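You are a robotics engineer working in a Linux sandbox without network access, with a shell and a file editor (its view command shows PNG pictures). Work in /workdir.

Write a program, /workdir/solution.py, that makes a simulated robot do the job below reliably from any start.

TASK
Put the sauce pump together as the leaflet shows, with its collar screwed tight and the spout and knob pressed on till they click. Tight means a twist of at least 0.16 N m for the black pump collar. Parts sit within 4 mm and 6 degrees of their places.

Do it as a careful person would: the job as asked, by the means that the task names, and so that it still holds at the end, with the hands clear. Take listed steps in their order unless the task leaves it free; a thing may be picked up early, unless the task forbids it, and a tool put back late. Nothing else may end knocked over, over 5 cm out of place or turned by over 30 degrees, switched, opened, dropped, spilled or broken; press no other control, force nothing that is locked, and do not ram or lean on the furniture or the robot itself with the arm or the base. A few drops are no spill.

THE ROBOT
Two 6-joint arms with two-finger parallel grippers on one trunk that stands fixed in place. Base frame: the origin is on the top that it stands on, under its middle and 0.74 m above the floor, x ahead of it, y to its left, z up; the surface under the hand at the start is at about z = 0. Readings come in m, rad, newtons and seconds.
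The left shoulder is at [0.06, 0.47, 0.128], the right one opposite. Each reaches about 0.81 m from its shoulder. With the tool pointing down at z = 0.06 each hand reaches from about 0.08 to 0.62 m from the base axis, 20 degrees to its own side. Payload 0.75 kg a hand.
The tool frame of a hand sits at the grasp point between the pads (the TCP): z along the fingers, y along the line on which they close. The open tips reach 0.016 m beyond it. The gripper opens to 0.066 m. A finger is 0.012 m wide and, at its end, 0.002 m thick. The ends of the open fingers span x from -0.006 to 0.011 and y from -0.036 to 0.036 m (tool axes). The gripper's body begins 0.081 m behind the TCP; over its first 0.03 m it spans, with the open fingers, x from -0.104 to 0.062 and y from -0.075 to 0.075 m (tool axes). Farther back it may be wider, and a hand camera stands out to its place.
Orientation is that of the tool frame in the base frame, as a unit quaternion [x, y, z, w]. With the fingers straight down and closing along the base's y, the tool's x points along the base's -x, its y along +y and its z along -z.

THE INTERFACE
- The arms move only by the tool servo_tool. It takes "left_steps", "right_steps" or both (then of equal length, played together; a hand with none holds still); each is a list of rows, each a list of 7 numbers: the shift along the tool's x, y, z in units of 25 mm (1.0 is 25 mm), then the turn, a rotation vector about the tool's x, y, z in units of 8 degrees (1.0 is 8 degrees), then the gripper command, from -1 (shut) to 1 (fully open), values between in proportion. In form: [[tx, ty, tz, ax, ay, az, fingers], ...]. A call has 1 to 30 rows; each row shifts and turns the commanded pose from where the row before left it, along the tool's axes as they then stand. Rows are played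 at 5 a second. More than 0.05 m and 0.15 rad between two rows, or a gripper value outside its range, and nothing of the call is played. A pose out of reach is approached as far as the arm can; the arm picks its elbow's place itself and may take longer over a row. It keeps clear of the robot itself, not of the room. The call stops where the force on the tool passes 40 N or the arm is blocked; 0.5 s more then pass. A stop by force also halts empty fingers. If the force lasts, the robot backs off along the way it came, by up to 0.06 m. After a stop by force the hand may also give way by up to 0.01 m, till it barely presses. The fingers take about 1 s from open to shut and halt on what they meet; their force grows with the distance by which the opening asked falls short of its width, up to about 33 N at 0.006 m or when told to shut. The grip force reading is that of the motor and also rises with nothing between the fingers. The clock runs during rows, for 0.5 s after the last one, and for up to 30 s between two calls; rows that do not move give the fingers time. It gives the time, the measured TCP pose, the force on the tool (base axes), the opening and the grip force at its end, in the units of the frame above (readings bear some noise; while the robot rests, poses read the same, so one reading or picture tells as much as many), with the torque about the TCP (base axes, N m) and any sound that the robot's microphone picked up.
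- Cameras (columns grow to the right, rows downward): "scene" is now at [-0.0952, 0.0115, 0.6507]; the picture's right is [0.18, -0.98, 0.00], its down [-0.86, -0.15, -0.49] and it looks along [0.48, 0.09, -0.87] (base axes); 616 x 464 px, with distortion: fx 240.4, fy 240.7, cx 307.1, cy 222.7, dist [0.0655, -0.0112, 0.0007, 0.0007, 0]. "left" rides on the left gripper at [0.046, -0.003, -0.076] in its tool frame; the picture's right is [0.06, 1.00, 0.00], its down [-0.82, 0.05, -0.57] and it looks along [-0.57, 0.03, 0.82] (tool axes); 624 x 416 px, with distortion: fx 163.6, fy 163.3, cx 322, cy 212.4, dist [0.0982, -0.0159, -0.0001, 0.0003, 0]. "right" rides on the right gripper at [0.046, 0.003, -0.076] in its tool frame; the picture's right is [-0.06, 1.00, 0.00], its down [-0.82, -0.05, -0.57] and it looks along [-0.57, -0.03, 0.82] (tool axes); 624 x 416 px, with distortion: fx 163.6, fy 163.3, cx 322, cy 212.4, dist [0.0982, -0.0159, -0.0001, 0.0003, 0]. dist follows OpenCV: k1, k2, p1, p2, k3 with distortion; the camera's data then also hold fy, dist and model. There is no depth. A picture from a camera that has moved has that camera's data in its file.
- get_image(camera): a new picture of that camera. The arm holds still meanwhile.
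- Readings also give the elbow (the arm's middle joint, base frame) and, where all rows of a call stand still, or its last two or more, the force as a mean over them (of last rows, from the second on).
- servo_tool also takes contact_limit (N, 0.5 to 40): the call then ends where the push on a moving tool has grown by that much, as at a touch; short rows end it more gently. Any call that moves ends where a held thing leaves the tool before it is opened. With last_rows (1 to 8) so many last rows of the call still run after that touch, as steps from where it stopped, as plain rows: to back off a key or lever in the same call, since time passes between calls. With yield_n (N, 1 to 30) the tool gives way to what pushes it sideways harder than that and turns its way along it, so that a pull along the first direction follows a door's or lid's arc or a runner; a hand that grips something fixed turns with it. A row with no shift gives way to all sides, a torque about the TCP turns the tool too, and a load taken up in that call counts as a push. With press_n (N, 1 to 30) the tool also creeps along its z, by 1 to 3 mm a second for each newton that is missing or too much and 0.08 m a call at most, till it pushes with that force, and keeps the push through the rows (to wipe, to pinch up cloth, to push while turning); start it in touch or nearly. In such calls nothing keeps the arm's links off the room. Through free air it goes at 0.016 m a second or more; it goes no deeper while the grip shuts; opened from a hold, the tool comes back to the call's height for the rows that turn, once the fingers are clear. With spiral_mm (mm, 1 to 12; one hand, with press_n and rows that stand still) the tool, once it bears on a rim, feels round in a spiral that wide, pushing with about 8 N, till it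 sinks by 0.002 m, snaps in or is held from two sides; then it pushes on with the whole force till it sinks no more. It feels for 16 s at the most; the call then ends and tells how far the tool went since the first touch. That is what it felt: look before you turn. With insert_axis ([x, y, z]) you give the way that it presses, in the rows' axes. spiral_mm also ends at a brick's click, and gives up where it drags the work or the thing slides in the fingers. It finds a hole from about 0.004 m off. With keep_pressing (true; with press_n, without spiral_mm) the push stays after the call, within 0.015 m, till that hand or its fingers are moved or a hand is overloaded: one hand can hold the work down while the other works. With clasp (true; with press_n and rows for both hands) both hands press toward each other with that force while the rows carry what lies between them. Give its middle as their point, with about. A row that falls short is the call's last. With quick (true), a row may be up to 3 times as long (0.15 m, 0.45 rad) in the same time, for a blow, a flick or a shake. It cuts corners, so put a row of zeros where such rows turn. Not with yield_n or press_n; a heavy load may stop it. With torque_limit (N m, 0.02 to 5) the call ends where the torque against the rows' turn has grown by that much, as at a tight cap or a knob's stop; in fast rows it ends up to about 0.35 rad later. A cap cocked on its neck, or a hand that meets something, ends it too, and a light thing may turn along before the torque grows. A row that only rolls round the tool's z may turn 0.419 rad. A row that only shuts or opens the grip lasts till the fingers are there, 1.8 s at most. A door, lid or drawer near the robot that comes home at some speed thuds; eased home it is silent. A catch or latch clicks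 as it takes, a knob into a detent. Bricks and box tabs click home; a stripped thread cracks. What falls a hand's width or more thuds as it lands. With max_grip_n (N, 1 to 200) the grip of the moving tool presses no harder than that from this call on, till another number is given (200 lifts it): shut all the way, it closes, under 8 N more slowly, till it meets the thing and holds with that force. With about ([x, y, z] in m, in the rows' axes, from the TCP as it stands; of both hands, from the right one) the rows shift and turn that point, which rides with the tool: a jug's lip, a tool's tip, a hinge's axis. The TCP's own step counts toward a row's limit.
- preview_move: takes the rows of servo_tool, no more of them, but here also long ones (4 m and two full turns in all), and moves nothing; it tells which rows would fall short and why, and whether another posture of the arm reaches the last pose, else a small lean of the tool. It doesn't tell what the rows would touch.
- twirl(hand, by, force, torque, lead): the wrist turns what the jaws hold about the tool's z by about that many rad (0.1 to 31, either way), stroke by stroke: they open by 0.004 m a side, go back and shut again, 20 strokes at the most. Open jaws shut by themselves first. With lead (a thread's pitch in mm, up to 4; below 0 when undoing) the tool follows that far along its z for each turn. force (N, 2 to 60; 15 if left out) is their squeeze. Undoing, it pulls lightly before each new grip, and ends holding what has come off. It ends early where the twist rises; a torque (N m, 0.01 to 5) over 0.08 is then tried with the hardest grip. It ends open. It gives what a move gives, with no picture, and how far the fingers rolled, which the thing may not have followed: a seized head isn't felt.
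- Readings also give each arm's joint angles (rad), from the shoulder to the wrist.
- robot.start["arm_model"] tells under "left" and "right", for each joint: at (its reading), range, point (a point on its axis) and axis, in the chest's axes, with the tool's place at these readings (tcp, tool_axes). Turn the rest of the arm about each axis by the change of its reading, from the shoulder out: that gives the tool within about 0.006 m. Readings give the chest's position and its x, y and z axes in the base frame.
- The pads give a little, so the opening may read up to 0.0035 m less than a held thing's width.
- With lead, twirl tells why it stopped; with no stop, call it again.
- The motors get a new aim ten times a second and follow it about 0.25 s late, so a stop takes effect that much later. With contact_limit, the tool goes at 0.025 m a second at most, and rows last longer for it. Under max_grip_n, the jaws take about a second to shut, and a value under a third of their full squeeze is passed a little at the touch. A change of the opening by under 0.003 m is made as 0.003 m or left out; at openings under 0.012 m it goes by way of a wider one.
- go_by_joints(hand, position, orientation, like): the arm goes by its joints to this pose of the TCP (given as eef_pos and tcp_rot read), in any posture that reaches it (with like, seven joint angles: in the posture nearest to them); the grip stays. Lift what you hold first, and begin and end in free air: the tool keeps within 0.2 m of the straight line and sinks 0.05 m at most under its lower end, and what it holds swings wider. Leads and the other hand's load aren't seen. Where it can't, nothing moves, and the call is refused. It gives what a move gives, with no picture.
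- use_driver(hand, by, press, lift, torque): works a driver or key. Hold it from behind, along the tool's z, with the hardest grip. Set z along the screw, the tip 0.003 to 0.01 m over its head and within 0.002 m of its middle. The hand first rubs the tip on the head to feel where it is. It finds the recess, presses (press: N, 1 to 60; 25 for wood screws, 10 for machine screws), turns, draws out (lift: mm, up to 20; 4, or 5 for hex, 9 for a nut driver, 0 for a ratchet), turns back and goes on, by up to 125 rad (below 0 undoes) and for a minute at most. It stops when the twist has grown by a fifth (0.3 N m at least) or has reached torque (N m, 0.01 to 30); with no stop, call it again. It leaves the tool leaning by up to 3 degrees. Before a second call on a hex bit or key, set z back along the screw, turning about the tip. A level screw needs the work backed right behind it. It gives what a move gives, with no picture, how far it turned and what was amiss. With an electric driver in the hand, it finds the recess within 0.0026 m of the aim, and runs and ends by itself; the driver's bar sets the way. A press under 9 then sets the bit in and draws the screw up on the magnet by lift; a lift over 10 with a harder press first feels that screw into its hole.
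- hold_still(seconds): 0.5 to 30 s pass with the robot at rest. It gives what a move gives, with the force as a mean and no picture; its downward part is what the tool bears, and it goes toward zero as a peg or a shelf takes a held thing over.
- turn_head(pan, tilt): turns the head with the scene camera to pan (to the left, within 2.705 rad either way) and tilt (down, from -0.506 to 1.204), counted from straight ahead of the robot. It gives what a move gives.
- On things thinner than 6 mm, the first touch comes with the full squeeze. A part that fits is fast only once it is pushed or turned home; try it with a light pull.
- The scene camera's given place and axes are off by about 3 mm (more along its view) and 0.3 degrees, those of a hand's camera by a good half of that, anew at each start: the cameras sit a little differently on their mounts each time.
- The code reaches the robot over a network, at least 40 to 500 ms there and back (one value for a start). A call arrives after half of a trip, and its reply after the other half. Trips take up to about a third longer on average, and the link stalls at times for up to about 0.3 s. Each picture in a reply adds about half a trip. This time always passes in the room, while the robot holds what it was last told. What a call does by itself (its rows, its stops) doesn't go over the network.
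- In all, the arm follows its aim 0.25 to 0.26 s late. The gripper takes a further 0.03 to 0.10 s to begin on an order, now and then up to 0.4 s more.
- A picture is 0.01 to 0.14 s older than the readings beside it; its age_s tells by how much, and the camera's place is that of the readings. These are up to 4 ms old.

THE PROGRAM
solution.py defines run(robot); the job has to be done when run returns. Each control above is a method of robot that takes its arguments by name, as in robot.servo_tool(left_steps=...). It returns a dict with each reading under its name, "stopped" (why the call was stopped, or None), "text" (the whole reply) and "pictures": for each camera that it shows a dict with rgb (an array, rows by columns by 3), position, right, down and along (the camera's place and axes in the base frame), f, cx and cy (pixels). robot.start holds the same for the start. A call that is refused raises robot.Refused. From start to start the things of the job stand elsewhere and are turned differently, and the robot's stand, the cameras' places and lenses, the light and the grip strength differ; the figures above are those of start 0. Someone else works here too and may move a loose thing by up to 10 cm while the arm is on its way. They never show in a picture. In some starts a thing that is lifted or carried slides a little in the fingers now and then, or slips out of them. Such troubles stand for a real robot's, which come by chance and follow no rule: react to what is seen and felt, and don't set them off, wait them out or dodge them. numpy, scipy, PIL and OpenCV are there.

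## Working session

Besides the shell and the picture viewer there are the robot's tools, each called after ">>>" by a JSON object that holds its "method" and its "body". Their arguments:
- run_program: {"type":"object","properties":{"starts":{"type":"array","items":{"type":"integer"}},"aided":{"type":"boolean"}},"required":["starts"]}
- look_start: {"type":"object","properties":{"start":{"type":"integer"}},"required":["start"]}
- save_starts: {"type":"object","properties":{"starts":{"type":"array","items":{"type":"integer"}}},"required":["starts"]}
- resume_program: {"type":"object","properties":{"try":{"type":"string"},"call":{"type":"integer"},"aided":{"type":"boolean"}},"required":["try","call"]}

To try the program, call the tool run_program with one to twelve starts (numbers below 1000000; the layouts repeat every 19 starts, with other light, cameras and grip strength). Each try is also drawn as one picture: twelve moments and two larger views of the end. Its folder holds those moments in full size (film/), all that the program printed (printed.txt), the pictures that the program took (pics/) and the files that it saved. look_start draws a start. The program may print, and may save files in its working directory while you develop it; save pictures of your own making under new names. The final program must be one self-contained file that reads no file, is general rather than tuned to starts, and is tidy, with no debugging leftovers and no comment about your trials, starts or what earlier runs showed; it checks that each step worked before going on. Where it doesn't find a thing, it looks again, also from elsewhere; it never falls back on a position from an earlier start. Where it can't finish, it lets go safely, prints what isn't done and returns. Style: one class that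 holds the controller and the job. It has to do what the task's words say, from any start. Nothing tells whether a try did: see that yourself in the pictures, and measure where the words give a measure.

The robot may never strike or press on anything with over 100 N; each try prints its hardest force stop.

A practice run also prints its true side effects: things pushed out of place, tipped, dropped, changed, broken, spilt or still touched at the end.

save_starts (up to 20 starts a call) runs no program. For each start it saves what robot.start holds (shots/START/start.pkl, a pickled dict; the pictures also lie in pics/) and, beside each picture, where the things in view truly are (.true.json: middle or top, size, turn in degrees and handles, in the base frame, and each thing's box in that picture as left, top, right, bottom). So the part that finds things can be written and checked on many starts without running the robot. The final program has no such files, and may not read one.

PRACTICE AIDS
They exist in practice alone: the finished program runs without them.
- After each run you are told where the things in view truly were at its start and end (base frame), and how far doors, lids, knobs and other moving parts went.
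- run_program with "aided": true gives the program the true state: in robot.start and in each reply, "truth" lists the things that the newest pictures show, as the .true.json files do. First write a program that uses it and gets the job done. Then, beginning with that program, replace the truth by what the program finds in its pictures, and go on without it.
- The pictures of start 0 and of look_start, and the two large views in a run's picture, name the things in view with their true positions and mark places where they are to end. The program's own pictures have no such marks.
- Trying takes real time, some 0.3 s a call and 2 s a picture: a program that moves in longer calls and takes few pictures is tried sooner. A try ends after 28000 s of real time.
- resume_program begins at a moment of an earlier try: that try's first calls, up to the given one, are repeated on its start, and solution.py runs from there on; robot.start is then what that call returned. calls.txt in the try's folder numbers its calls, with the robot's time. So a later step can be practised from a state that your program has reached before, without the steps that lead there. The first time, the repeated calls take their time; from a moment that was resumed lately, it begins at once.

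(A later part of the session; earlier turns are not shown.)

```bash
cd /workdir && cat src/h_steps.py
```

```text
    # ---------------------------------------------------------------------------------- seeking

    def missing(self):
        return [name for name in SOUGHT if self.merits[name] < CERTAIN and name not in self.traces]

    def seek(self, view):
        for name in self.missing():
            self.find(view, name)

    def survey(self):
        """Finds everything, and lets both hands look round so that their errors become known."""
        for hand in SIDE:
            self.park(hand)
        for pan, tilt in GAZES:
            if self.missing():
                self.note(self.robot.turn_head(pan=pan, tilt=tilt))
                self.seek(self.look("scene"))
        self.note(self.robot.turn_head(pan=GAZES[0][0], tilt=GAZES[0][1]))
        for hand, side in SIDE.items():
            for x, y, z, heading, tilt in LOOKOUTS:
                self.travel(hand, frame((x, side * y, z), pointing(side * heading * DEG, tilt * DEG)))
                view = self.look(hand)
                self.seek(view)
                for name in TWO_FACED:
                    if name in self.known():
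                        self.turn_round(view, name)
            self.park(hand)
        return True

    def hunt(self, name):
        """Seeks a lost thing, however it may lie, till pictures from several sides agree on it."""
        trace, views, leads, near = self.traces.setdefault(name, frame((0.3, 0, 0))), [], [], WORKTOP
        for hand in SIDE:
            self.park(hand)
        view = self.news(self.look("scene"), name)
        for eye in PAST_EYES:
            if views:
                hopes = [lead.middle for lead in leads if lead.merit > (SURE if lead.shown < 3 else LIKELY)]
                chances = [np.r_[self.random.normal(trace[:2, 3], 0.03 * len(views)), 0.02] for _ in range(10)]
                place, hand, tool = self.vantage(hopes + chances, views)
                self.grips[hand] = FULL_OPENING
                self.park(OTHER[hand])
                self.travel(hand, tool)
                view, near = self.news(self.look(hand), name), (*place[:2], 0.2)
            # The picture keeps the place that its camera had.
            self.put(eye, view.eye, np.eye(4), spread(0, 0))
            self.attach(eye, None)
            view.eye = eye
            views.append(view)
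            leads = self.ranked(views, name, leads + self.leads(views, name, near))
            best, second = (leads + 2 * [Bag(merit=0, shown=0)])[:2]
            if best.shown > 2 and best.merit > max(LIKELY, second.merit + 0.04):
                break
        if best.shown < 2 or best.merit < FOUND:
            raise Trouble(f"the {name} was not found")
        self.restore(best.outcome)
        self.merits[name] = best.merit

    def muster(self, *needed):
        """Makes sure that the places of these things are known, and that what is still loose on the pump has stayed."""
        view = self.look("scene")
        for name in ("lid", "plunger"):
            if name in self.done and "tightening" not in self.done and view.verdicts.get(name, 1) < LIKELY:
                self.lose(name)
                raise Trouble(f"the {name} has left its place")
        self.review(view)
        for name in needed:
            if name not in self.known():
                self.hunt(self.root(name))

    def review(self, view, but=()):
        """Follows the things on the table that a picture shows to have been moved."""
        for name in self.known():
            if self.parents[name] is None and name not in but and self.support(name, view) < AMISS:
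                self.doubt(name)
                self.find(view, name)

    def sight(self, hand, *names, least=AMISS):
        """Looks at these things and at what carries them. The head checks what the hand's camera cannot confirm."""
        watched = list(dict.fromkeys(thing for name in names for thing in (self.root(name), name)))
        view = self.look(hand, *watched)
        self.review(view, watched)
        supports = [self.support(name, view) for name in watched]
        if np.isnan(supports[0]) or np.any(np.less(supports, least)):
            other = self.look("scene", *watched)
            supports = [self.support(name, view, other) for name in watched]
        for name, support in zip(watched, supports):
            if (support < (least if name == names[-1] else AMISS)
                    and (self.parents[name] is None or self.family(name) == [name])):
                if self.parents[name] in SIDE:
                    self.cov = self.loosened(name)
                else:
                    self.lose(name)
                raise Trouble(f"the {name} is not where it was expected")
        return view

    def check_lid(self, view):
        """Has the lid fitted anew if a close picture shows that it has been tipped."""
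        kept, freed = (self.fitted(view, self.known(), cov) for cov in (self.cov, self.loosened("lid", TIPPING)))
        if freed.score > kept.score + 8 and lean_of(self.located("lid", self.state + freed.step)[0]) > 5 * DEG:
            self.accept(freed)
            self.done.discard("lid")

    # ------------------------------------------------------------------------------------ steps

    def approach(self, hand, name, grasp, least=AMISS):
        """Brings the open fingers round a part, looking on the way. The first look must bear it out this well."""
        self.holds[hand] = hold_of(name, grasp)
        self.grips[hand] = self.holds[hand].opening

        def tool(back):
            return self.pose(name) @ grasp @ frame(-back * UP)

        self.park(OTHER[hand])
        self.travel(hand, tool(STANDOFF))
        self.sight(hand, name, least=least)
        self.slide(hand, tool(0.028))
        self.sight(hand, name)
        self.slide(hand, tool(0.006))
        for _ in range(3):
            self.slide(hand, tool(0))
            self.sight(hand, name)
            if np.linalg.norm((tool(0) - self.pose(hand))[:3, 3]) < 0.002:
                break

    def close_on(self, hand, name):
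        if not -0.006 < self.squeeze(hand, 0) - self.holds[hand].width < 0.003:
            self.lose(name)
            raise Trouble(f"the fingers missed the {name}")

    def let_go(self, hand):
        self.bear(hand, 0)
        self.squeeze(hand, min(self.readings[hand + "_gripper_width"] + FINGER_ROOM, FULL_OPENING))
        self.slide(hand, self.pose(hand) @ frame(-STANDOFF * UP), start=self.pose(hand))

    def raise_hand(self, hand, by):
        """Lifts the tool straight up, as far as the arm can."""
        start = self.pose(hand)
        for share in (1, 0.75, 0.5, 0.25):
            path = self.straight(hand, start, shifted(start, share * by * UP))
            if path:
                self.glide(hand, path, 0.04, False)
                break

    def pick(self, name, way):
        """Grips a part and lifts it. If it slides far in the fingers, it is put back."""
        hand, parent = way.hand, self.parents[name]
        self.approach(hand, name, way.grasp, max(AMISS, LIKELY - 0.03 * (self.attempts[self.step] - 1)))
        self.close_on(hand, name)
        before, pads = self.pose(name), mapped(self.pose(hand, name), PAD)
        self.attach(name, hand)
        self.cov = self.loosened(name, spread((1, 2, 0.7), (1.5, 1.5, 2)))
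        if name not in self.clicked:
            if parent == PARTS[name].base:
                # What sits askew on the pump is set straight before it is drawn off.
                place = np.r_[(self.pose(parent) @ PARTS[name].seat)[:2, 3], before[2, 3] + 0.008]
                straight = frame(place, turn(2, yaw_of(before)))
                self.slide(hand, straight @ self.pose(hand, name), 0.02, self.pose(hand))
            self.raise_hand(hand, way.lift)
        self.look(hand, name)
        if np.linalg.norm(mapped(self.pose(hand, name), PAD) - pads) > 0.011:
            self.slide(hand, shifted(self.pose(hand), (before - self.pose(name))[2, 3] * UP), 0.02, self.pose(hand))
            self.put(name, parent, inverse(self.pose(parent)) @ before, SETTLE / 2)
            self.let_go(hand)
            raise Trouble(f"the {name} has slid too far in the fingers")

    def seat_of(self, name, goal, level=0.0):
        """A part's pose at this height over its goal. The lid's lip has to meet the well, however the body stands."""
        lip = name == "lid" and goal.base and level < 0.013
        base = self.pose("well") @ self.anchors["body"] if lip else self.pose(goal.base)
        return shifted(base @ goal.anchor, level * UP)

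    def sits(self, name, goal, leeway=0.003):
        """Whether a part is in its place, as far as is known. On the table, it is enough that it is down."""
        seat, model = self.seat_of(name, goal), SHAPES[name]
        if goal.base is None:
            return (self.pose(name) - seat)[2, 3] < 0.012
        off = inverse(seat) @ self.pose(name)
        misses = [abs(yaw_of(off)) * model.radius * bool(model.period) / 1.5]
        if name not in self.clicked:
            misses += [np.linalg.norm(off[:2, 3]) / 2, off[2, 3] / np.clip(goal.gates[-1] / 0.006, 1, 2),
                       lean_of(off) * model.radius]
        return max(misses) < leeway

    def seated(self, name):
        return self.parents[name] == PARTS[name].base and any(self.sits(name, seat, 0.004) for seat in self.seats(name))

    def lower(self, name, goal):
        """Carries a held part over its place and lowers it till it is in, with a look before each gate.
        Where it catches, it is stirred, or lifted and aimed anew."""
        hand, gates, planned = goal.hand, list(goal.gates), self.pose(name, goal.hand)

        def check():
            self.sight(hand, goal.base or name, name)
            if np.linalg.norm(untwist(inverse(planned) @ self.pose(name, hand)) / spread(8, 8)) > 1:
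                raise Trouble(f"the {name} has slid in the fingers")

        def tool(level):
            return self.seat_of(name, goal, level) @ self.pose(hand, name)

        def height():
            return (self.pose(name) - self.seat_of(name, goal))[2, 3]

        level, catches = gates[0] + 0.015, 0
        self.park(OTHER[hand])
        self.travel(hand, tool(gates[0] + HOVER))
        check()
        # The hand's camera tells little of a slide along its own line of sight.
        self.look("scene", name)
        self.slide(hand, tool(level))
        aim = tool(level)
        while name not in self.clicked:
            if gates and level < gates[0] + 0.008:
                del gates[0]
                check()
                for _ in range(4):
                    if np.linalg.norm((self.pose(name) - self.seat_of(name, goal, level))[:2, 3]) > 0.0006:
                        self.trace(hand, [aim, aim := tool(level)], 0.02)
                        self.steer(hand, tool(level))
            before, level = height(), level - 0.004
            self.trace(hand, [aim, aim := tool(level)], 0.02)
            sunk = before - height()
            self.steer(hand, tool(level if sunk > 0.003 else height()))
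            # The arm itself may stick for a step, so a stall counts after two, unless at the seat or with a push.
            borne = height() < 0.003 or self.readings[hand + "_contact_force"][2] > 6
            if height() > -0.006 and height() - level < (0.011 if sunk > 0.0015 else 0.003 if borne else 0.007):
                continue
            self.look(hand, name)
            if height() > -0.006 and self.sits(name, goal):
                break
            catches += 1
            if catches > 6 or height() < -0.006:
                raise Trouble(f"the {name} does not go into its place")
            if catches % 2 and height() > 0.002:
                self.trace(hand, [aim, aim := shifted(aim, ((self.pose(hand) - aim)[2, 3] - 0.003) * UP)], 0.02)
                self.stir(hand, aim, self.pose(name), 0.003 + 0.0004 * catches, 1.5 * DEG * bool(SHAPES[name].period))
                level = height() - 0.001
            else:
                level = height() + 0.011
                gates.insert(0, level - 0.011)
                self.trace(hand, [aim, aim := tool(level)], 0.02)
            self.jostle()

    def jostle(self):
        """Allows for the little that work on the pump moves the well, and the body in it."""
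        for name, play in PLAY.items():
            if name in self.family("well"):
                self.cov = self.loosened(name, play)

    def press(self, name):
        """Presses on a part with shut fingers (a grip would slip), harder and harder, till it clicks."""
        hand, touch = self.touch(name)

        def tool(above):
            return shifted(self.pose(name) @ touch, above * UP)

        self.park(OTHER[hand])
        self.grips[hand] = 0
        self.travel(hand, tool(HOVER))
        self.sight(hand, name)
        for above in (0.01, 0.006, 0.003):
            self.slide(hand, tool(above), 0.02)
        aim = tool(0)
        for force in range(6, 59, 4):
            self.bear(hand, force, aim)
            off = (tool(0) - self.pose(hand))[:3, 3]
            if name in self.clicked or self.readings[hand + "_contact_force"][2] > 32 or off[2] > 0.005:
                break
            aim = shifted(aim, off * [0.7, 0.7, 0])
        self.bear(hand, 0)
        self.raise_hand(hand, 0.03)
        self.jostle()
        self.squeeze(hand, FULL_OPENING)
        self.sight(hand, name)

    def deliver(self, name, goals):
        """Takes a held part to the best of the goals, and lets go of it there."""
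        goal = self.chosen(name, goals)
        hand, top = goal.hand, self.seat_of(name, goal, goal.gates[0] + HOVER)[2, 3]
        try:
            if name in self.clicked:
                # It is on already, and is only turned.
                true = self.pose(name) @ frame(axes=turn(2, -yaw_of(self.pose(name, goal.base))))
                self.slide(hand, true @ self.pose(hand, name), 0.02, self.pose(hand))
            else:
                self.lower(name, goal)
        except Trouble:
            if self.held(hand) and name not in self.clicked:
                self.raise_hand(hand, max(0, top - self.pose(name)[2, 3]))
            raise
        self.put(name, goal.base, goal.anchor, spread(0.7, (0.7, 0.7, 1.5)) if goal.base else SETTLE / 2)
        self.jostle()
        self.let_go(hand)
        view = self.sight(hand, name)
        if name == "plunger" and goal.base:
            self.check_lid(view)

    def empty_hands(self, but=None):
        for name in filter(None, map(self.held, SIDE)):
            if name != but:
                self.deliver(name, self.seats(name) if name in self.clicked else self.stopovers(name))

    def set_down(self, hand):
        """The last resort: lowers a held part till it bears on something, and lets go of it."""
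        if self.held(hand):
            aim = self.pose(hand)
            while (self.pose(hand) - aim)[2, 3] < 0.008:
                self.trace(hand, [aim, aim := shifted(aim, -0.005 * UP)], 0.03)
            self.attach(self.held(hand), None)
            self.let_go(hand)

    def fit(self, name):
        """Takes a part to its seat, or to a stopover on the way, and tells whether it is home."""
        self.empty_hands(name)
        self.muster("well", name)
        if not self.seated(name):
            goals = self.seats(name) if name in self.clicked else self.goals(name)
            if self.parents[name] not in SIDE:
                self.pick(name, self.chosen(name, goals))
            self.deliver(name, goals)
        if name in SNAPPING and name not in self.clicked and self.seated(name):
            self.press(name)
        return self.seated(name) and (name in self.clicked or name not in SNAPPING)

    def screw(self):
        """Turns the collar down its thread, stroke by stroke, and tells whether it is tight and home."""
        self.muster("well")
        hand, grasps = self.stroke()
        self.approach(hand, "collar", grasps[0])
        turned, bottom = 0.0, PARTS["collar"].seat[2, 3] - THREAD_LENGTH
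        while turned < 1.5 * THREAD_LENGTH / THREAD_LEAD:
            self.close_on(hand, "collar")
            tools = [shifted(self.pose("collar") @ grasp, -THREAD_LEAD * STROKE_STEP * count * UP)
                     for count, grasp in enumerate(grasps)]
            count, tight = 0, False
            while count < len(tools) - 1 and not tight:
                # The steps are short once the twist begins to rise.
                steps = 1 if self.twist_on(hand) > 0.17 else 5
                self.trace(hand, tools[count:count + steps + 1], 0.1)
                count, tight = min(count + steps, len(tools) - 1), self.twist_on(hand) > TIGHT
            turned += count * STROKE_STEP
            sunk = min(THREAD_LEAD * count * STROKE_STEP, self.anchors["collar"][2, 3] - bottom)
            self.anchors["collar"] = shifted(self.anchors["collar"], -sunk * UP)
            self.cov = self.loosened("collar", spread((0.1, 0.1, 0.5), 0.1))
            self.jostle()
            if tight:
                break
            self.squeeze(hand, self.holds[hand].opening)
            self.trace(hand, [self.pose("collar") @ grasp for grasp in grasps[::-1]], 0.2, True)
            self.sight(hand, "collar")
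            self.slide(hand, self.pose("collar") @ grasps[0])
        self.let_go(hand)
        self.sight(hand, "collar")
        return tight and self.pose("collar", "body")[2, 3] < bottom + 0.0035

    def back_off(self):
        """After a setback, empty hands open and rise out of the work."""
        for hand in SIDE:
            if not self.held(hand):
                if not self.grips[hand]:
                    self.let_go(hand)
                if self.pose(hand)[2, 3] < 0.22:
                    self.raise_hand(hand, 0.06)

    def attempt(self, step, *arguments):
        """Runs a step; after a setback the hands back off."""
        try:
            return step(*arguments)
        except (Trouble, self.robot.Refused, np.linalg.LinAlgError) as trouble:
            print("Setback:", trouble)
            if step != self.back_off:
                self.attempt(self.back_off)
            return False

    def assemble(self):
        while (left := [step for step in STEPS if step not in self.done]) and self.attempts[left[0]] < ATTEMPTS:
            step = self.step = left[0]
            self.attempts[step] += 1
            if self.attempt(*{"survey": [self.survey], "tightening": [self.screw]}.get(step, [self.fit, step])):
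                self.done.add(step)
        self.attempt(self.empty_hands)
        for hand in SIDE:
            self.attempt(self.set_down, hand)
            self.attempt(self.park, hand)
        print("Not done: " + ", ".join(left) if left else "The pump is assembled.")


def run(robot):
    PumpFitter(robot).assemble()
```

```bash
cd /workdir && cat src/f_motion.py src/d_filter.py
```

```text
    # ----------------------------------------------------------------------------------- motion

    def play(self, hand, aims):
        """Sends the motors' aim through these poses, five a second."""
        poses = [self.aims[hand]]
        for aim in aims:
            step = (untwist(inverse(poses[-1]) @ aim) / spread(48, 8.4)).reshape(2, 3)
            count = int(np.linalg.norm(step, axis=1).max()) + 1
            poses += [between(poses[-1], aim, (row + 1) / count) for row in range(count)]
        rows = [[*(untwist(inverse(a) @ b) / spread(25, 8)).tolist(), float(2 * self.grips[hand] / FULL_OPENING - 1)]
                for a, b in zip(poses, poses[1:])]
        for first in range(0, len(rows), 30):
            reply = self.robot.servo_tool(**{hand + "_steps": rows[first:first + 30]})
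            self.aims[hand] = poses[min(first + 30, len(rows))]
            self.note(reply)
            if reply["stopped"] or "out of reach" in reply["text"]:
                self.lose_aim(hand)
            if reply["stopped"]:
                break
        return reply

    def aim_for(self, hand, joints, force=None):
        """The aim that holds the joints at these angles against sag and friction, pressing down with a force (N).
        The friction turns round wherever a joint's way does."""
        wish = joints + self.trims[hand]
        if force is None:
            self.ways[hand] = np.clip(self.ways[hand] + (wish - self.wishes[hand]) / 0.0015, -1, 1)
        self.wishes[hand] = wish
        return chain(hand, wish + servo_offset(hand, joints, self.load(hand) - (force or 0) / 9.81, self.ways[hand]))[0]

    def lose_aim(self, hand):
        """After the robot has moved the aim by itself, it is known only roughly."""
        self.astray.add(hand)
        self.ways[hand][:] = self.trims[hand][:] = 0
        self.wishes[hand] = self.joints[hand]
        self.aims[hand] = self.aim_for(hand, self.joints[hand])

    def regain_aim(self, hand):
        """Sets the aim outright, where the tool hangs in free air."""
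        self.lose_aim(hand)
        aim = self.aims[hand]
        self.note(self.robot.go_by_joints(hand=hand, position=aim[:3, 3].tolist(),
                                          orientation=Rotation.from_matrix(aim[:3, :3]).as_quat().tolist(),
                                          like=np.insert(self.joints[hand], 2, 0).tolist()))
        self.astray.discard(hand)

    def glide(self, hand, path, speed, free=True):
        """Moves through joint angles, aiming ahead by the sag and friction. In free air, the miss trims the aim."""
        path = np.array(path)
        tools = [chain(hand, joints)[0] for joints in path]
        steps = np.array([untwist(inverse(a) @ b) for a, b in zip(tools, tools[1:])])
        turning = min(0.45, 4.5 * speed)
        times = np.r_[0, np.cumsum(np.max([np.linalg.norm(steps[:, :3], axis=1) / speed,
                                           np.linalg.norm(steps[:, 3:], axis=1) / turning,
                                           np.abs(np.diff(path, axis=0)).max(1) / 0.6], axis=0))]
        shares = np.linspace(0, 1, int(5 * times[-1]) + 3)
        shares = (shares - np.sin(2 * np.pi * shares) / (4 * np.pi)) * times[-1]
        path = np.array([np.interp(shares, times, column) for column in path.T]).T
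        aims = [self.aim_for(hand, joints) for joints in path[1:]]
        reply = self.play(hand, aims + aims[-1:])
        if free and (reply["stopped"] or np.linalg.norm((tools[-1] - self.read_pose(hand))[:3, 3]) > 0.018):
            self.lose_aim(hand)
            raise Trouble(f"the {hand} arm was held up on its way")
        if free:
            self.trims[hand] += np.clip(path[-1] - self.joints[hand], -0.02, 0.02)
        return reply

    def straight(self, hand, start, end):
        """Joint angles along a straight move of the tool, or None where it leaves the arm's reach."""
        step = untwist(inverse(start) @ end)
        count = int(max(np.linalg.norm(step[:3]) / 0.01, np.linalg.norm(step[3:]) / 0.08)) + 2
        path = [self.joints_for(hand, start @ twist(step * share), 0.04) for share in np.linspace(0, 1, count)]
        if any(joints is None for joints in path) or np.abs(np.diff(path, axis=0)).max() > 0.5:
            return None
        return path

    def slide(self, hand, tool, speed=0.04, start=None):
        """Moves the tool straight to a pose; through free air, unless it goes on from an earlier goal (start)."""
        path = self.straight(hand, self.pose(hand) if start is None else start, tool)
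        if path is None:
            raise Trouble(f"a pose is out of the {hand} arm's reach")
        return self.glide(hand, path, speed, start is None)

    def steer(self, hand, tool):
        """Trims the aim by a share of what the tool lies off this pose."""
        joints = self.joints_for(hand, tool, 0.1)
        if joints is not None:
            self.trims[hand] += 0.45 * np.clip(joints - self.joints[hand], -0.01, 0.01)

    def stir(self, hand, tool, part, radius, wiggle):
        """Moves a part that bears on a rim round in a level spiral, turning it to and fro, till it drops in."""
        top = self.pose(hand)[2, 3]
        for half in range(6):
            angles = (half + np.linspace(0, 1, 13)) * np.pi
            moves = [frame(radius * angle / (6 * np.pi) * turn(2, angle)[:, 0], turn(2, wiggle * np.sin(2.5 * angle)))
                     for angle in angles]
            tools = [frame(part[:3, 3]) @ move @ frame(-part[:3, 3]) @ tool for move in moves]
            self.trace(hand, tools, 0.007)
            if top - self.pose(hand)[2, 3] > 0.0018:
                break
        self.trace(hand, [tools[-1], tool], 0.007)

    def trace(self, hand, tools, speed, free=False):
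        """Moves through poses that lie close together."""
        path = [self.joints_for(hand, tool, 0.06) for tool in tools]
        if any(joints is None for joints in path):
            raise Trouble(f"a pose is out of the {hand} arm's reach")
        return self.glide(hand, path, speed, free)

    def bear(self, hand, force, tool=None):
        """Presses straight down with this force (N), at a pose or where the tool stands."""
        aim = self.aim_for(hand, self.joints[hand] if tool is None else self.joints_for(hand, tool, 0.1), force)
        return self.play(hand, [between(self.aims[hand], aim, share) for share in (0.25, 0.5, 0.75, 1, 1, 1)])

    def twist_on(self, hand):
        """The twist (N m) against a clockwise turn about the vertical, from the wrist's last motor."""
        axis = self.read_pose(hand)[:3, 2]
        return np.dot(self.readings[hand + "_torque"], axis) / axis[2]

    def room(self, hand, path, opening=None, carried=None, but=()):
        """The least gap between an arm, with what it carries (name, pose in the tool), and the rest, along a path."""
        rows = []
        for joints in path:
            balls = self.balls(hand, joints, opening)
            if carried:
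                skin = mapped(self.true_tool(hand, joints)[0] @ carried[1], SHAPES[carried[0]].skin)
                balls = np.vstack([balls, np.c_[skin, np.zeros(len(skin))]])
            rows.append(balls)
        balls = np.vstack(rows)
        gaps = self.gap(balls[:, :3], (*but, carried and carried[0]))
        if None not in but:
            gaps = np.minimum(gaps, balls[:, 2])
        return (gaps - balls[:, 3]).reshape(len(rows), -1).min(1)

    def travel(self, hand, tool):
        """Goes to a pose by a way that keeps clear of everything."""
        if hand in self.astray:
            self.regain_aim(hand)
        name, start, goal = self.held(hand), self.joints[hand], self.joints_for(hand, tool, 0.04)
        if goal is None:
            raise Trouble(f"a pose is out of the {hand} arm's reach")
        carried = name and (name, self.pose(name, hand))
        opening = max(self.grips[hand], self.readings[hand + "_gripper_width"])
        ends = self.room(hand, [start, goal], opening, carried)

        def raised(pose, by, back):
            return self.straight(hand, pose, shifted(pose, by * UP - back * pose[:3, 2])) if by + back else []

        def ways():
            lifts = [(0, 0), (0.04, 0), (0, 0.04), (0.09, 0), (0.05, 0.05), (0.16, 0), (0.1, 0.08)]
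            outs, ins = ([(sum(lift), path) for lift in lifts for path in [raised(pose, *lift)] if path is not None]
                         for pose in (self.pose(hand), tool))
            pairs = sorted(((a + b, out, into[::-1]) for a, out in outs for b, into in ins), key=lambda pair: pair[0])
            for _, out, into in pairs:
                yield [start, *out, *into, goal]
            for _ in range(150):
                _, out, into = pairs[self.random.integers(len(pairs))]
                via = (start + goal) / 2 + self.random.normal([0, -0.25, 0, 0, -0.1, 0], [0.4, 0.3, 0.3, 0.3, 0.3, 0.6])
                yield [start, *out, np.clip(via, LOWEST, HIGHEST), *into, goal]

        best = (np.inf, None)
        for count, way in enumerate(ways()):
            path = [start] + [joints for a, b in zip(way, way[1:])
                              for joints in np.linspace(a, b, int(np.abs(b - a).max() / 0.05) + 2)[1:]]
            tools = np.array([self.true_tool(hand, joints)[0] for joints in path])
            wanted = np.min([gap - 0.001 + 0.15 * np.linalg.norm((tools - end)[:, :3, 3], axis=1)
                             for gap, end in zip(ends, tools[[0, -1]])], axis=0).clip(None, 0.03)
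            shortfall = ((wanted - self.room(hand, path, opening, carried)) / (wanted.clip(0) + 0.004)).max()
            if name:
                # A part that is carried aslant may swing in the fingers.
                leans = [lean_of(tool @ carried[1]) for tool in tools]
                shortfall = max(shortfall, min(0.8, (max(leans) - max(leans[0], leans[-1]) - 10 * DEG) / (25 * DEG)))
            best = min(best, (shortfall, path), key=lambda pair: pair[0])
            if best[0] < min(0.05 + 0.01 * count, 0.5):
                break
        if best[0] > 0.85:
            raise Trouble(f"no clear way was found for the {hand} arm")
        self.glide(hand, best[1], 0.1 if name else 0.14)

    def squeeze(self, hand, opening):
        """Sets the fingers, and gives the opening that they come to."""
        self.grips[hand] = opening
        self.play(hand, [self.aims[hand]] * 7)
        return self.readings[hand + "_gripper_width"]

    def park(self, hand):
        """Takes a hand out of the way of the other, and out of the scene camera's view."""
        rest = frame((0.26, 0.5 * SIDE[hand], 0.33), pointing(0, 0))
        if np.linalg.norm(self.pose(hand)[:3, 3] - rest[:3, 3]) > 0.05:
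            self.travel(hand, rest)

def grasp_of(hold, heading, tilt):
    """The tool's pose in a part's frame."""
    return frame(hold.place, hold.axes @ pointing(heading, tilt)) @ frame(-PAD)


def hold_of(name, grasp):
    """The hold of a part that a grasp takes."""
    pads = mapped(grasp, PAD)
    return min(PARTS[name].holds, key=lambda hold: np.linalg.norm(hold.place - pads))


@lru_cache(None)
def grasps_of(name):
    """The grasps in which nothing but the pads meets a part. Those that are alike share a key."""
    grasps = []
    for (index, hold), heading, tilt in product(enumerate(PARTS[name].holds), HEADINGS, TILTS):
        grasp = grasp_of(hold, heading, tilt)
        balls = np.vstack([hand_balls(grasp, opening) for opening in (hold.opening, hold.width + 0.004)])
        if np.all(clearance(SHAPES[name], balls[:, :3]) > balls[:, 3] - 0.0005):
            grasps.append(Bag(pose=grasp, opening=hold.opening, style=grasp_cost(name, grasp),
                              key=(index, heading * SHAPES[name].period, tilt)))
    return grasps


def grasp_cost(name, grasp):
    """How far a grasp is from the one that suits a part best."""
    spec = PARTS[name]
    heading, tilt = np.arctan2(-grasp[0, 1], grasp[1, 1]), np.arctan2(-grasp[2, 0], -grasp[2, 2])
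    aside = np.linalg.norm(hold_of(name, grasp).place - spec.holds[0].place)
    return spec.veer(heading) + 3 * (tilt - spec.tilt) ** 2 + 150 * aside


class Trouble(Exception):
    """A step did not go as it should."""


class PumpFitter:
    """Estimates where things are, plans and plays the arms' moves, and does the job."""

    def __init__(self, robot):
        self.robot = robot
        self.random = np.random.default_rng(0)
        self.readings, self.joints, self.wishes, self.aims, self.astray = {}, {}, {}, {}, set(SIDE)
        self.grips, self.holds = dict.fromkeys(SIDE, FULL_OPENING), {}
        self.ways = {hand: np.zeros(6) for hand in SIDE}
        self.trims = {hand: np.zeros(6) for hand in SIDE}
        self.slots, size = {}, 0
        for name in (*SIDE, *EYES.values(), *THINGS, *PAST_EYES):
            self.slots[name] = slice(size, size + (24 if name in SIDE else 6))
            size = self.slots[name].stop
        self.state, self.cov = np.zeros(size), np.zeros((size, size))
        self.parents, self.anchors = {}, dict.fromkeys(THINGS, frame(-UP))
        self.merits = {name: float(name in STOWED) for name in SOUGHT}
        self.album, self.traces = [], {}
        self.step, self.attempts, self.done, self.clicked = None, dict.fromkeys(STEPS, 0), set(), set()
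        for name, anchor in STOWED.items():
            self.put(name, "holder", anchor, spread(0.7, (0.6, 0.6, 2)))
        self.note(robot.start)
        for camera in EYES:
            view = picture(camera, robot.start["pictures"][camera])
            if camera in SIDE:
                self.cov[self.slots[camera], self.slots[camera]] = np.diag(ARM_ERRORS ** 2)
                self.put(view.eye, camera, inverse(self.read_pose(camera)) @ view.read, spread((1.3, 1.3, 2.5), 0.2))
                # The open fingers in its picture tell how the camera sits on the hand.
                self.accept(self.fitted(view, [camera], self.cov))
            else:
                self.put(view.eye, None, view.read, spread((2.5, 2.5, 4), 0.3))

    # ----------------------------------------------------------------------------------- filter

    def read_pose(self, hand):
        return frame(self.readings[hand + "_eef_pos"], Rotation.from_quat(self.readings[hand + "_tcp_rot"]).as_matrix())

    def note(self, reply):
        """Takes in the readings of a reply."""
        self.readings.update(reply)
        self.listen(reply)
        for hand in SIDE:
            self.follow(hand, self.read_pose(hand))
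        for hand in SIDE:
            name = self.held(hand)
            if name and self.readings[hand + "_gripper_width"] < 0.6 * self.holds[hand].width:
                self.lose(name)
                self.lose_aim(hand)
                raise Trouble(f"the {name} has slipped out of the fingers")
        return reply

    def listen(self, reply):
        if self.step in SNAPPING and any(sound in str(reply.get("heard")) for sound in ("snap", "click")):
            self.clicked.add(self.step)
        return reply

    def follow(self, hand, pose):
        """Sets a hand's joints from its pose as read; what was learnt of its wobble fades as it moves."""
        joints = np.delete(self.readings[hand + "_joint angles"], 2)
        for _ in range(3):
            tool, points, axes = chain(hand, joints)
            rates = adjoint(inverse(tool)) @ np.r_[np.cross(points, axes).T, axes.T]
            miss = untwist(inverse(tool) @ pose)
            joints = joints + np.linalg.solve(rates.T @ rates + 1e-6 * np.eye(6), rates.T @ miss)
        keep = np.exp(-2 * np.linalg.norm(joints - self.joints.get(hand, joints)))
        wobble = slice(self.slots[hand].stop - 6, self.slots[hand].stop)
        self.state[wobble] *= keep
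        self.cov[wobble] *= keep
        self.cov[:, wobble] *= keep
        self.cov[wobble, wobble] += np.diag((1 - keep ** 2) * ARM_ERRORS[-6:] ** 2)
        self.joints[hand] = joints

    def held(self, hand):
        return next((name for name in PARTS if self.parents.get(name) == hand), None)

    def load(self, hand):
        return PARTS[self.held(hand)].mass if self.held(hand) else 0.0

    def known(self):
        return [name for name in THINGS if self.root(name) in self.parents]

    def root(self, name):
        """The outermost thing that a thing sits in or on, or the thing itself."""
        return self.root(self.parents[name]) if self.parents.get(name) in THINGS else name

    def family(self, root):
        """A thing and all that sits in or on it."""
        return [root] + [name for child in THINGS if self.parents.get(child) == root for name in self.family(child)]

    def true_tool(self, hand, joints, state=None):
        """Where the tool truly is at these joint readings, and how that follows from the arm's errors."""
        stand, offsets, flex, wobble = (self.state if state is None else state)[self.slots[hand]].reshape(4, 6)
        torques = weight_torques(hand, joints, self.load(hand))
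        tool, points, axes = chain(hand, joints + offsets + flex * torques)
        shoulder = frame(SHOULDER[hand])
        tool = shoulder @ twist(stand) @ inverse(shoulder) @ tool @ twist(wobble)
        columns = np.r_[np.cross(points, axes).T, axes.T]
        return tool, np.c_[adjoint(shoulder), columns, columns * torques, adjoint(tool)]

    def joints_for(self, hand, tool, slack=0.0):
        """The joint readings at which the tool truly has this pose, or None where it is out of reach."""
        stand, offsets, flex, wobble = self.state[self.slots[hand]].reshape(4, 6)
        shoulder = frame(SHOULDER[hand])
        joints = solve(hand, shoulder @ inverse(shoulder @ twist(stand)) @ tool @ inverse(twist(wobble)), slack)
        return None if joints is None else joints - offsets - flex * weight_torques(hand, joints, self.load(hand))

    def located(self, name, state=None):
        """The pose of a hand, camera or thing, and how its small motions follow from the state's."""
        state = self.state if state is None else state
        if name is None:
            return np.eye(4), np.zeros((6, len(state)))
        pose, rates = self.located(self.parents.get(name), state)
        if name in SIDE:
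            pose, rates[:, self.slots[name]] = self.true_tool(name, self.joints[name], state)
        else:
            pose = pose @ self.anchors[name] @ twist(state[self.slots[name]])
            rates[:, self.slots[name]] = adjoint(pose)
        return pose, rates

    def pose(self, name, within=None):
        return inverse(self.located(within)[0]) @ self.located(name)[0]

    def put(self, name, parent, anchor, doubt):
        """Starts a fresh estimate of a thing, in its parent's frame (None is the table)."""
        slot = self.slots[name]
        self.parents[name], self.anchors[name] = parent, anchor
        self.state[slot] = self.cov[slot] = self.cov[:, slot] = 0
        self.cov[slot, slot] = np.diag(doubt ** 2)

    def snapshot(self):
        return self.parents.copy(), self.anchors.copy(), self.state.copy(), self.cov.copy()

    def restore(self, snapshot):
        self.parents, self.anchors, self.state, self.cov = (item.copy() for item in snapshot)

    def attach(self, name, parent):
        """From now on the thing moves with this parent."""
        (pose, rates), (base, base_rates) = self.located(name), self.located(parent)
        change = np.eye(len(self.state))
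        change[self.slots[name]] = adjoint(inverse(pose)) @ (rates - base_rates)
        self.cov = change @ self.cov @ change.T
        self.parents[name], self.anchors[name] = parent, inverse(base) @ pose
        self.state[self.slots[name]] = 0

    def doubt(self, name):
        """Has a thing sought anew, beginning round its last place."""
        self.traces[name], self.merits[name] = self.pose(name), 0.0

    def lose(self, name):
        self.doubt(name)
        self.done.discard(name)
        del self.parents[name]

    def loosened(self, name, doubt=None):
        """The covariance if a thing may have moved: about the pads if it is held, else about its foot."""
        pose, parent = self.pose(name), self.parents[name]
        if doubt is None:
            doubt = SLIDE if parent in SIDE else MISFIT if parent else NUDGE
        pivot = self.pose(parent) @ frame(PAD) if parent in SIDE else frame(pose[:3, 3])
        effect = adjoint(inverse(pose) @ pivot) * doubt
        cov = self.cov.copy()
        cov[self.slots[name], self.slots[name]] += effect @ effect.T
        return cov
```

```bash
cd /workdir && cat dev/dbg.py dev/x7.py dev/x2.py | head -220; for s in 7 10 17; do echo == $s; wc -l runs/042_start$s/log.txt; done
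```

```text
import functools, traceback
class Tap:
    """passes calls on to the robot and logs them"""
    def __init__(s,robot): s.r=robot; s.start=robot.start; s.Refused=robot.Refused; s.n=0; s.f=open('log.txt','w'); s.truth={}; s.depth=0; s.t=0
    def say(s,*a): print('%3d %5.0f %s'%(s.n,s.t,' '*s.depth),*a,file=s.f,flush=True)
    def __getattr__(s,k):
        def call(**kw):
            o=getattr(s.r,k)(**kw); s.n+=1; s.t=o.get('time_s',s.t); s.last=o
            extra=[l for l in o.get('text','').split('\n') if l.strip() and not l.startswith(('left_','right_','time_s','chest','head pan')) and 'joints allow' not in l]
            if k!='get_image' and (o.get('stopped') or extra): s.say('>>',k,o.get('stopped'),' / '.join(extra)[:500])
            return o
        return call
def brief(a):
    if isinstance(a,(str,int)): return str(a)
    if isinstance(a,float): return '%.4g'%a
    if isinstance(a,np.ndarray) and a.shape==(4,4): return '[%s y%.0f l%.1f]'%(' '.join('%.1f'%v for v in a[:3,3]/MM),yaw_of(a)/DEG,lean_of(a)/DEG)
    if isinstance(a,Bag): return '{'+' '.join('%s=%s'%(k,'h%.0f t%.0f x%.0f z%.1f'%(np.arctan2(-v[0,1],v[1,1])/DEG,np.arctan2(-v[2,0],-v[2,2])/DEG,mapped(v,PAD)[0]/MM,mapped(v,PAD)[2]/MM) if k=='grasp' else brief(v)) for k,v in vars(a).items() if k in('cost','hand','grasp','merit','shown','pose','base') or k=='anchor' and getattr(a,'base',1) is None)+'}'
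    if isinstance(a,list) and a and hasattr(a[0],'shown'): return ' '.join(map(brief,a[:3]))
    if a is None or isinstance(a,(bool,np.bool_)): return str(a)
    return '.'
QUIET=set('rummage possible candidates weigh leads news picking listen seated judged refitted attempt empty_hands home support seat_of jostle chosen review snapshot restore placing steer read_pose note follow held load known family true_tool joints_for located pose put attach loosened shoot balls in_sight marks projected guesses refined fitted accept hue verdicts sightings gap play aim_for lose_aim straight room grasp reach_cost crowding_cost seats look glide trace bear slide sight seek squeeze root missing twist_on muster close_on'.split())
class Dbg(PumpFitter):
    def __init__(s,robot):
        super().__init__(Tap(robot)); s.say=s.robot.say
    def look(s,camera,*watched):
        before=s.dump(); v=super().look(camera,*watched); n=s.robot.n; tr=s.robot.last.get('truth',[])
        pickle.dump((before,camera,watched,s.robot.last),open('look%03d.pkl'%n,'wb'))
        cv2.imwrite('o%03d.jpg'%n,overlay(s,v)[:,:,::-1],[1,88])
        e=truth_error(s,tr); ref=e.get('well',np.zeros(5))*[1,1,0,0,0]
        s.say('look',camera,' '.join('%s:%.2f'%kv for kv in v.verdicts.items()),'| err',show({k:a-ref for k,a in e.items() if k in watched and k!='well'}))
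        for k in watched:
            p=s.parents.get(k)
            if p in SIDE: s.say('   in hand',k,'grip pt',np.round(mapped(s.pose(k,p),s.holds[p].place)/MM,1),'axis',np.round(s.pose(k,p)[:3,2],3),'world',brief(s.pose(k)))
            elif p: s.say('   on',p,k,brief(s.pose(k,p)))
        return v
    def dump(s):
        import copy
        return copy.deepcopy({k:({a:b for a,b in v.items() if a not in('pictures','truth')} if k=='readings' else v) for k,v in vars(s).items() if k not in('robot','say','album','rng')})
    def glide(s,hand,path,speed,free=True):
        r=super().glide(hand,path,speed,free); a=chain(hand,path[-1])[0]; b=s.read_pose(hand)
        s.say('glide' if free else 'push ',hand,'z %.1f'%(s.pose(hand)[2,3]/MM),'err',np.round((b[:3,3]-a[:3,3])/MM,1),'%.1f'%(np.linalg.norm(untwist(inverse(a)@b)[3:])/DEG),'F',np.array(r[hand+'_contact_force']),'w %.1f'%(r[hand+'_gripper_width']/MM),'T %.2f'%s.twist_on(hand)); return r
    def bear(s,hand,force,tool=None):
        r=super().bear(hand,force,tool); s.say('bear',force,brief(s.pose(hand)),'F',np.array(r[hand+'_contact_force']),'T',np.array(r[hand+'_torque']),'w %.1f'%(r[hand+'_gripper_width']/MM),[(NAMES[t['name']],t['centre'],t['tilt']) for t in r.get('truth',[]) if NAMES[t['name']] in ('plunger',s.step)]); return r
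    def play(s,hand,aims):
        r=super().play(hand,aims); pickle.dump((s.robot.n,hand,s.aims[hand],s.joints[hand],r[hand+'_contact_force'],r[hand+'_torque'],s.load(hand),hand in s.astray,s.ways[hand].copy(),s.trims[hand].copy(),s.grips[hand]),open('motor.pkl','ab')); return r
    def squeeze(s,hand,*a,**k):
        w=super().squeeze(hand,*a,**k); s.say('squeeze',hand,*map(brief,a),'-> %.1f'%(w/MM),s.readings[hand+'_gripper_force']); return w
def wrap(name):
    f=getattr(PumpFitter,name)
    def g(s,*a,**k):
        s.say(name,*map(brief,a)); s.robot.depth+=1; t=time.process_time()
        if s.robot.depth<=4 and name not in('plan','sits','later_cost','stopovers','find','ranked'): pickle.dump(s.dump(),open('state%03d.pkl'%s.robot.n,'wb'))
        try: r=f(s,*a,**k)
        except Exception as e: s.robot.depth-=1; s.say('!!',name,repr(e)); raise
        s.robot.depth-=1
        if r is not None: s.say('=',name,brief(r),'%.1fs'%(time.process_time()-t))
        return r
    setattr(Dbg,name,g)
for _n,_f in list(vars(PumpFitter).items()):
    if callable(_f) and not isinstance(_f,staticmethod) and not _n.startswith('_') and _n not in QUIET: wrap(_n)
def resumed(robot,path):
    s=Dbg.__new__(Dbg); d=pickle.load(open(path,'rb')); vars(s).update(d[0] if isinstance(d,tuple) else d); vars(s).setdefault('step',None); pad(s); s.robot=Tap(robot); s.say=s.robot.say; s.robot.n=int(path[-7:-4]); return s

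class Drill(Dbg):
    """practice only: drops the plunger and the spout near the holder again and again"""
    def deliver(s,name,goals):
        if not(s.todo.get(name) and s.chosen(name,goals).base): return super().deliver(name,goals)
        s.todo[name]-=1; rng=s.rng; hand=s.parents[name]; H=s.pose('holder')@STOWED[name]; a,b=H[:3,3],s.pose('well')[:3,3]; print('drop',name,'after',s.attempts[name],'attempts')
        for k in range(900):
            P=frame(a+(b-a)/np.linalg.norm(b-a)*rng.uniform(0,.06)+rng.normal(0,.008,3)+rng.uniform(.015,.07)*UP,cv2.Rodrigues(rng.normal(0,[.12,.12,.25+2*(k>300)]))[0]@H[:3,:3]); tool=P@s.pose(hand,name); j=s.joints_for(hand,tool)
            if j is not None and s.reach_cost(hand,tool,.04)<3 and s.room(hand,[j],None,(name,s.pose(name,hand)))[0]>.006: break
        s.travel(hand,tool); s.lose(name); s.grips[hand]=FULL_OPENING
        s.slide(hand,shifted(tool,[rng.normal(0,.01),rng.normal(0,.01),.03]),.08); s.squeeze(hand,FULL_OPENING); s.attempts[name]=1
        t=[(t['centre'],t['tilt']) for t in s.robot.last.get('truth',[]) if NAMES.get(t['name'])==name]; s.say('SPOILT',name,t); print('  lies',t)
        raise Trouble('dropped on purpose')
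def run(robot):
    s=Drill(robot); s.rng=np.random.default_rng(int(robot.start['pictures']['scene']['rgb'].sum())); s.todo={'plunger':1,'spout':3}; s.done|={'collar','tightening','knob'}
    try: s.assemble()
    except Exception as e: s.say(traceback.format_exc()); print('CRASH',repr(e))
    s.say('END',[(NAMES[t['name']],t['centre'],t['yaw'],t['tilt']) for t in s.robot.last.get('truth',[])])

def run(robot):
    s=Dbg(robot)
    try: s.assemble()
    except Exception as e: s.say(traceback.format_exc()); print('CRASH',repr(e))
    s.say('END',[(NAMES[t['name']],t['centre'],t['yaw'],t['tilt']) for t in s.robot.last.get('truth',[])])
== 7
1094 runs/042_start7/log.txt
== 10
1068 runs/042_start10/log.txt
== 17
988 runs/042_start17/log.txt
```

```bash
cd /workdir && for s in 10; do echo == $s; awk '/SPOILT spout/{f=1} f' runs/042_start$s/log.txt | grep -E "SPOILT|fit |= plan|pick |deliver|!!|= hunt|lower |= sits|END|= fit" | cut -c1-220 | head -110; done
```

```text
== 10
212   522    SPOILT spout [([0.516, -0.113, 0.007], 90)]
212   522   !! fit Trouble('dropped on purpose')
213   524   fit spout
220   584     = plan {cost=inf} 0.1s
220   584     = plan {cost=inf} 0.1s
220   584     = plan {cost=12.88 hand=right grasp=h90 t-90 x0 z6.0} 0.2s
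220   584    = plan {cost=12.88 hand=right grasp=h90 t-90 x0 z6.0} 0.2s
220   584    pick spout {cost=12.88 hand=right grasp=h90 t-90 x0 z6.0}
234   637    = plan {base=None anchor=[200.0 0.0 9.4 y135 l90.0] cost=9.32 hand=right} 0.0s
234   637    deliver spout .
234   637     = plan {base=None anchor=[200.0 0.0 9.4 y135 l90.0] cost=9.32 hand=right} 0.0s
234   637     lower spout {base=None anchor=[200.0 0.0 9.4 y135 l90.0] cost=9.32 hand=right}
251   676      = sits True 0.0s
255   687   = fit False 128.9s
255   687   fit spout
256   687     = plan {cost=9.341 hand=left grasp=h-90 t68 x0 z6.0} 0.5s
256   687     = plan {cost=9.341 hand=left grasp=h-90 t68 x0 z6.0} 0.7s
256   687     = plan {cost=9.243 hand=right grasp=h-90 t90 x0 z6.0} 4.3s
256   687    = plan {cost=9.243 hand=right grasp=h-90 t90 x0 z6.0} 4.2s
256   687    pick spout {cost=9.243 hand=right grasp=h-90 t90 x0 z6.0}
269   743    = plan {base=None anchor=[200.0 0.0 9.4 y135 l90.0] cost=8.571 hand=right} 0.0s
269   743    deliver spout .
269   743     = plan {base=None anchor=[200.0 0.0 9.4 y135 l90.0] cost=8.571 hand=right} 0.0s
269   743     lower spout {base=None anchor=[200.0 0.0 9.4 y135 l90.0] cost=8.571 hand=right}
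283   763      = sits True 0.0s
287   772   = fit False 63.5s
287   772   fit spout
288   772     = plan {cost=20.97 hand=left grasp=h-162 t147 x24 z22.4} 0.3s
288   772     = plan {cost=20.97 hand=left grasp=h-162 t147 x24 z22.4} 0.4s
288   772     = plan {cost=9.512 hand=right grasp=h-90 t90 x0 z6.0} 2.3s
288   772    = plan {cost=9.512 hand=right grasp=h-90 t90 x0 z6.0} 2.5s
288   772    pick spout {cost=9.512 hand=right grasp=h-90 t90 x0 z6.0}
298   819    = plan {base=None anchor=[200.0 0.0 9.4 y135 l90.0] cost=9.277 hand=right} 0.0s
298   819    deliver spout .
298   819     = plan {base=None anchor=[200.0 0.0 9.4 y135 l90.0] cost=9.277 hand=right} 0.0s
298   819     lower spout {base=None anchor=[200.0 0.0 9.4 y135 l90.0] cost=9.277 hand=right}
310   835      = sits True 0.0s
314   845   = fit False 53.2s
314   845   fit spout
315   845     = plan {cost=10.22 hand=left grasp=h-90 t68 x0 z6.0} 0.3s
315   845     = plan {cost=10.22 hand=left grasp=h-90 t68 x0 z6.0} 0.4s
315   845     = plan {cost=9.497 hand=right grasp=h-90 t90 x0 z6.0} 2.7s
315   845    = plan {cost=9.497 hand=right grasp=h-90 t90 x0 z6.0} 2.9s
315   845    pick spout {cost=9.497 hand=right grasp=h-90 t90 x0 z6.0}
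325   891    = plan {base=None anchor=[200.0 0.0 9.4 y135 l90.0] cost=9.066 hand=right} 0.0s
325   891    deliver spout .
325   891     = plan {base=None anchor=[200.0 0.0 9.4 y135 l90.0] cost=9.066 hand=right} 0.0s
325   891     lower spout {base=None anchor=[200.0 0.0 9.4 y135 l90.0] cost=9.066 hand=right}
339   910      = sits True 0.0s
343   919   = fit False 55.5s
343   919   fit spout
344   919     = plan {cost=21.12 hand=left grasp=h-162 t147 x24 z22.4} 0.3s
344   919     = plan {cost=21.12 hand=left grasp=h-162 t147 x24 z22.4} 0.3s
344   919     = plan {cost=9.466 hand=right grasp=h-90 t90 x0 z6.0} 2.1s
344   919    = plan {cost=9.466 hand=right grasp=h-90 t90 x0 z6.0} 2.1s
344   919    pick spout {cost=9.466 hand=right grasp=h-90 t90 x0 z6.0}
354   966    = plan {base=None anchor=[200.0 0.0 9.4 y135 l90.0] cost=9.355 hand=right} 0.0s
354   966    deliver spout .
354   966     = plan {base=None anchor=[200.0 0.0 9.4 y135 l90.0] cost=9.355 hand=right} 0.0s
354   966     lower spout {base=None anchor=[200.0 0.0 9.4 y135 l90.0] cost=9.355 hand=right}
370   989      = sits True 0.0s
374   998   = fit False 55.3s
374   998   fit spout
375   998     = plan {cost=10.38 hand=left grasp=h-90 t68 x0 z6.0} 0.4s
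375   998     = plan {cost=10.38 hand=left grasp=h-90 t68 x0 z6.0} 0.5s
375   998     = plan {cost=9.48 hand=right grasp=h-90 t90 x0 z6.0} 2.5s
375   998    = plan {cost=9.48 hand=right grasp=h-90 t90 x0 z6.0} 2.4s
375   998    pick spout {cost=9.48 hand=right grasp=h-90 t90 x0 z6.0}
385  1045    = plan {base=None anchor=[200.0 0.0 9.4 y135 l90.0] cost=9.223 hand=right} 0.0s
385  1045    deliver spout .
385  1045     = plan {base=None anchor=[200.0 0.0 9.4 y135 l90.0] cost=9.223 hand=right} 0.0s
385  1045     lower spout {base=None anchor=[200.0 0.0 9.4 y135 l90.0] cost=9.223 hand=right}
397  1061      = sits True 0.0s
401  1070   = fit False 52.7s
401  1070   fit spout
402  1070     = plan {cost=10.41 hand=left grasp=h-90 t68 x0 z6.0} 0.2s
402  1070     = plan {cost=10.41 hand=left grasp=h-90 t68 x0 z6.0} 0.3s
402  1070     = plan {cost=9.402 hand=right grasp=h-90 t90 x0 z6.0} 1.5s
402  1070    = plan {cost=9.402 hand=right grasp=h-90 t90 x0 z6.0} 1.6s
402  1070    pick spout {cost=9.402 hand=right grasp=h-90 t90 x0 z6.0}
416  1120    = plan {base=None anchor=[200.0 0.0 9.4 y135 l90.0] cost=8.635 hand=right} 0.0s
416  1120    deliver spout .
416  1120     = plan {base=None anchor=[200.0 0.0 9.4 y135 l90.0] cost=8.635 hand=right} 0.0s
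416  1120     lower spout {base=None anchor=[200.0 0.0 9.4 y135 l90.0] cost=8.635 hand=right}
432  1142      = sits True 0.0s
436  1152   = fit False 36.9s
436  1152   fit spout
437  1152     = plan {cost=inf} 0.1s
437  1152     = plan {cost=inf} 0.1s
437  1152     = plan {cost=9.91 hand=right grasp=h-90 t90 x0 z6.0} 0.3s
437  1152    = plan {cost=9.91 hand=right grasp=h-90 t90 x0 z6.0} 0.3s
437  1152    pick spout {cost=9.91 hand=right grasp=h-90 t90 x0 z6.0}
447  1198    = plan {base=None anchor=[200.0 0.0 9.4 y135 l90.0] cost=9.101 hand=right} 0.0s
447  1198    deliver spout .
447  1198     = plan {base=None anchor=[200.0 0.0 9.4 y135 l90.0] cost=9.101 hand=right} 0.0s
447  1198     lower spout {base=None anchor=[200.0 0.0 9.4 y135 l90.0] cost=9.101 hand=right}
460  1215     !! lower Trouble('the spout does not go into its place')
461  1218    !! deliver Trouble('the spout does not go into its place')
461  1218   !! fit Trouble('the spout does not go into its place')
461  1218   fit spout
462  1218     = plan {cost=inf} 0.0s
462  1218     = plan {cost=inf} 0.0s
462  1218     = plan {base=None anchor=[200.0 0.0 9.4 y135 l90.0] cost=8.589 hand=right} 0.0s
462  1218    = plan {base=None anchor=[200.0 0.0 9.4 y135 l90.0] cost=8.589 hand=right} 0.0s
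462  1218    deliver spout .
462  1218     = plan {base=None anchor=[200.0 0.0 9.4 y135 l90.0] cost=8.589 hand=right} 0.0s
462  1218     lower spout {base=None anchor=[200.0 0.0 9.4 y135 l90.0] cost=8.589 hand=right}
475  1265      = sits True 0.0s
479  1274   = fit False 35.1s
480  1281  END [('well', [0.43, 0.018, 0.048], -147.0, 0), ('body', [0.43, 0.017, 0.069], 33.0, 0), ('lid', [0.431, 0.017, 0.1], 33.0, 0), ('plunger', [0.404, -0.001, 0.098], -75.0, 0), ('collar', [0.297, -0.022, 0.01], 
```

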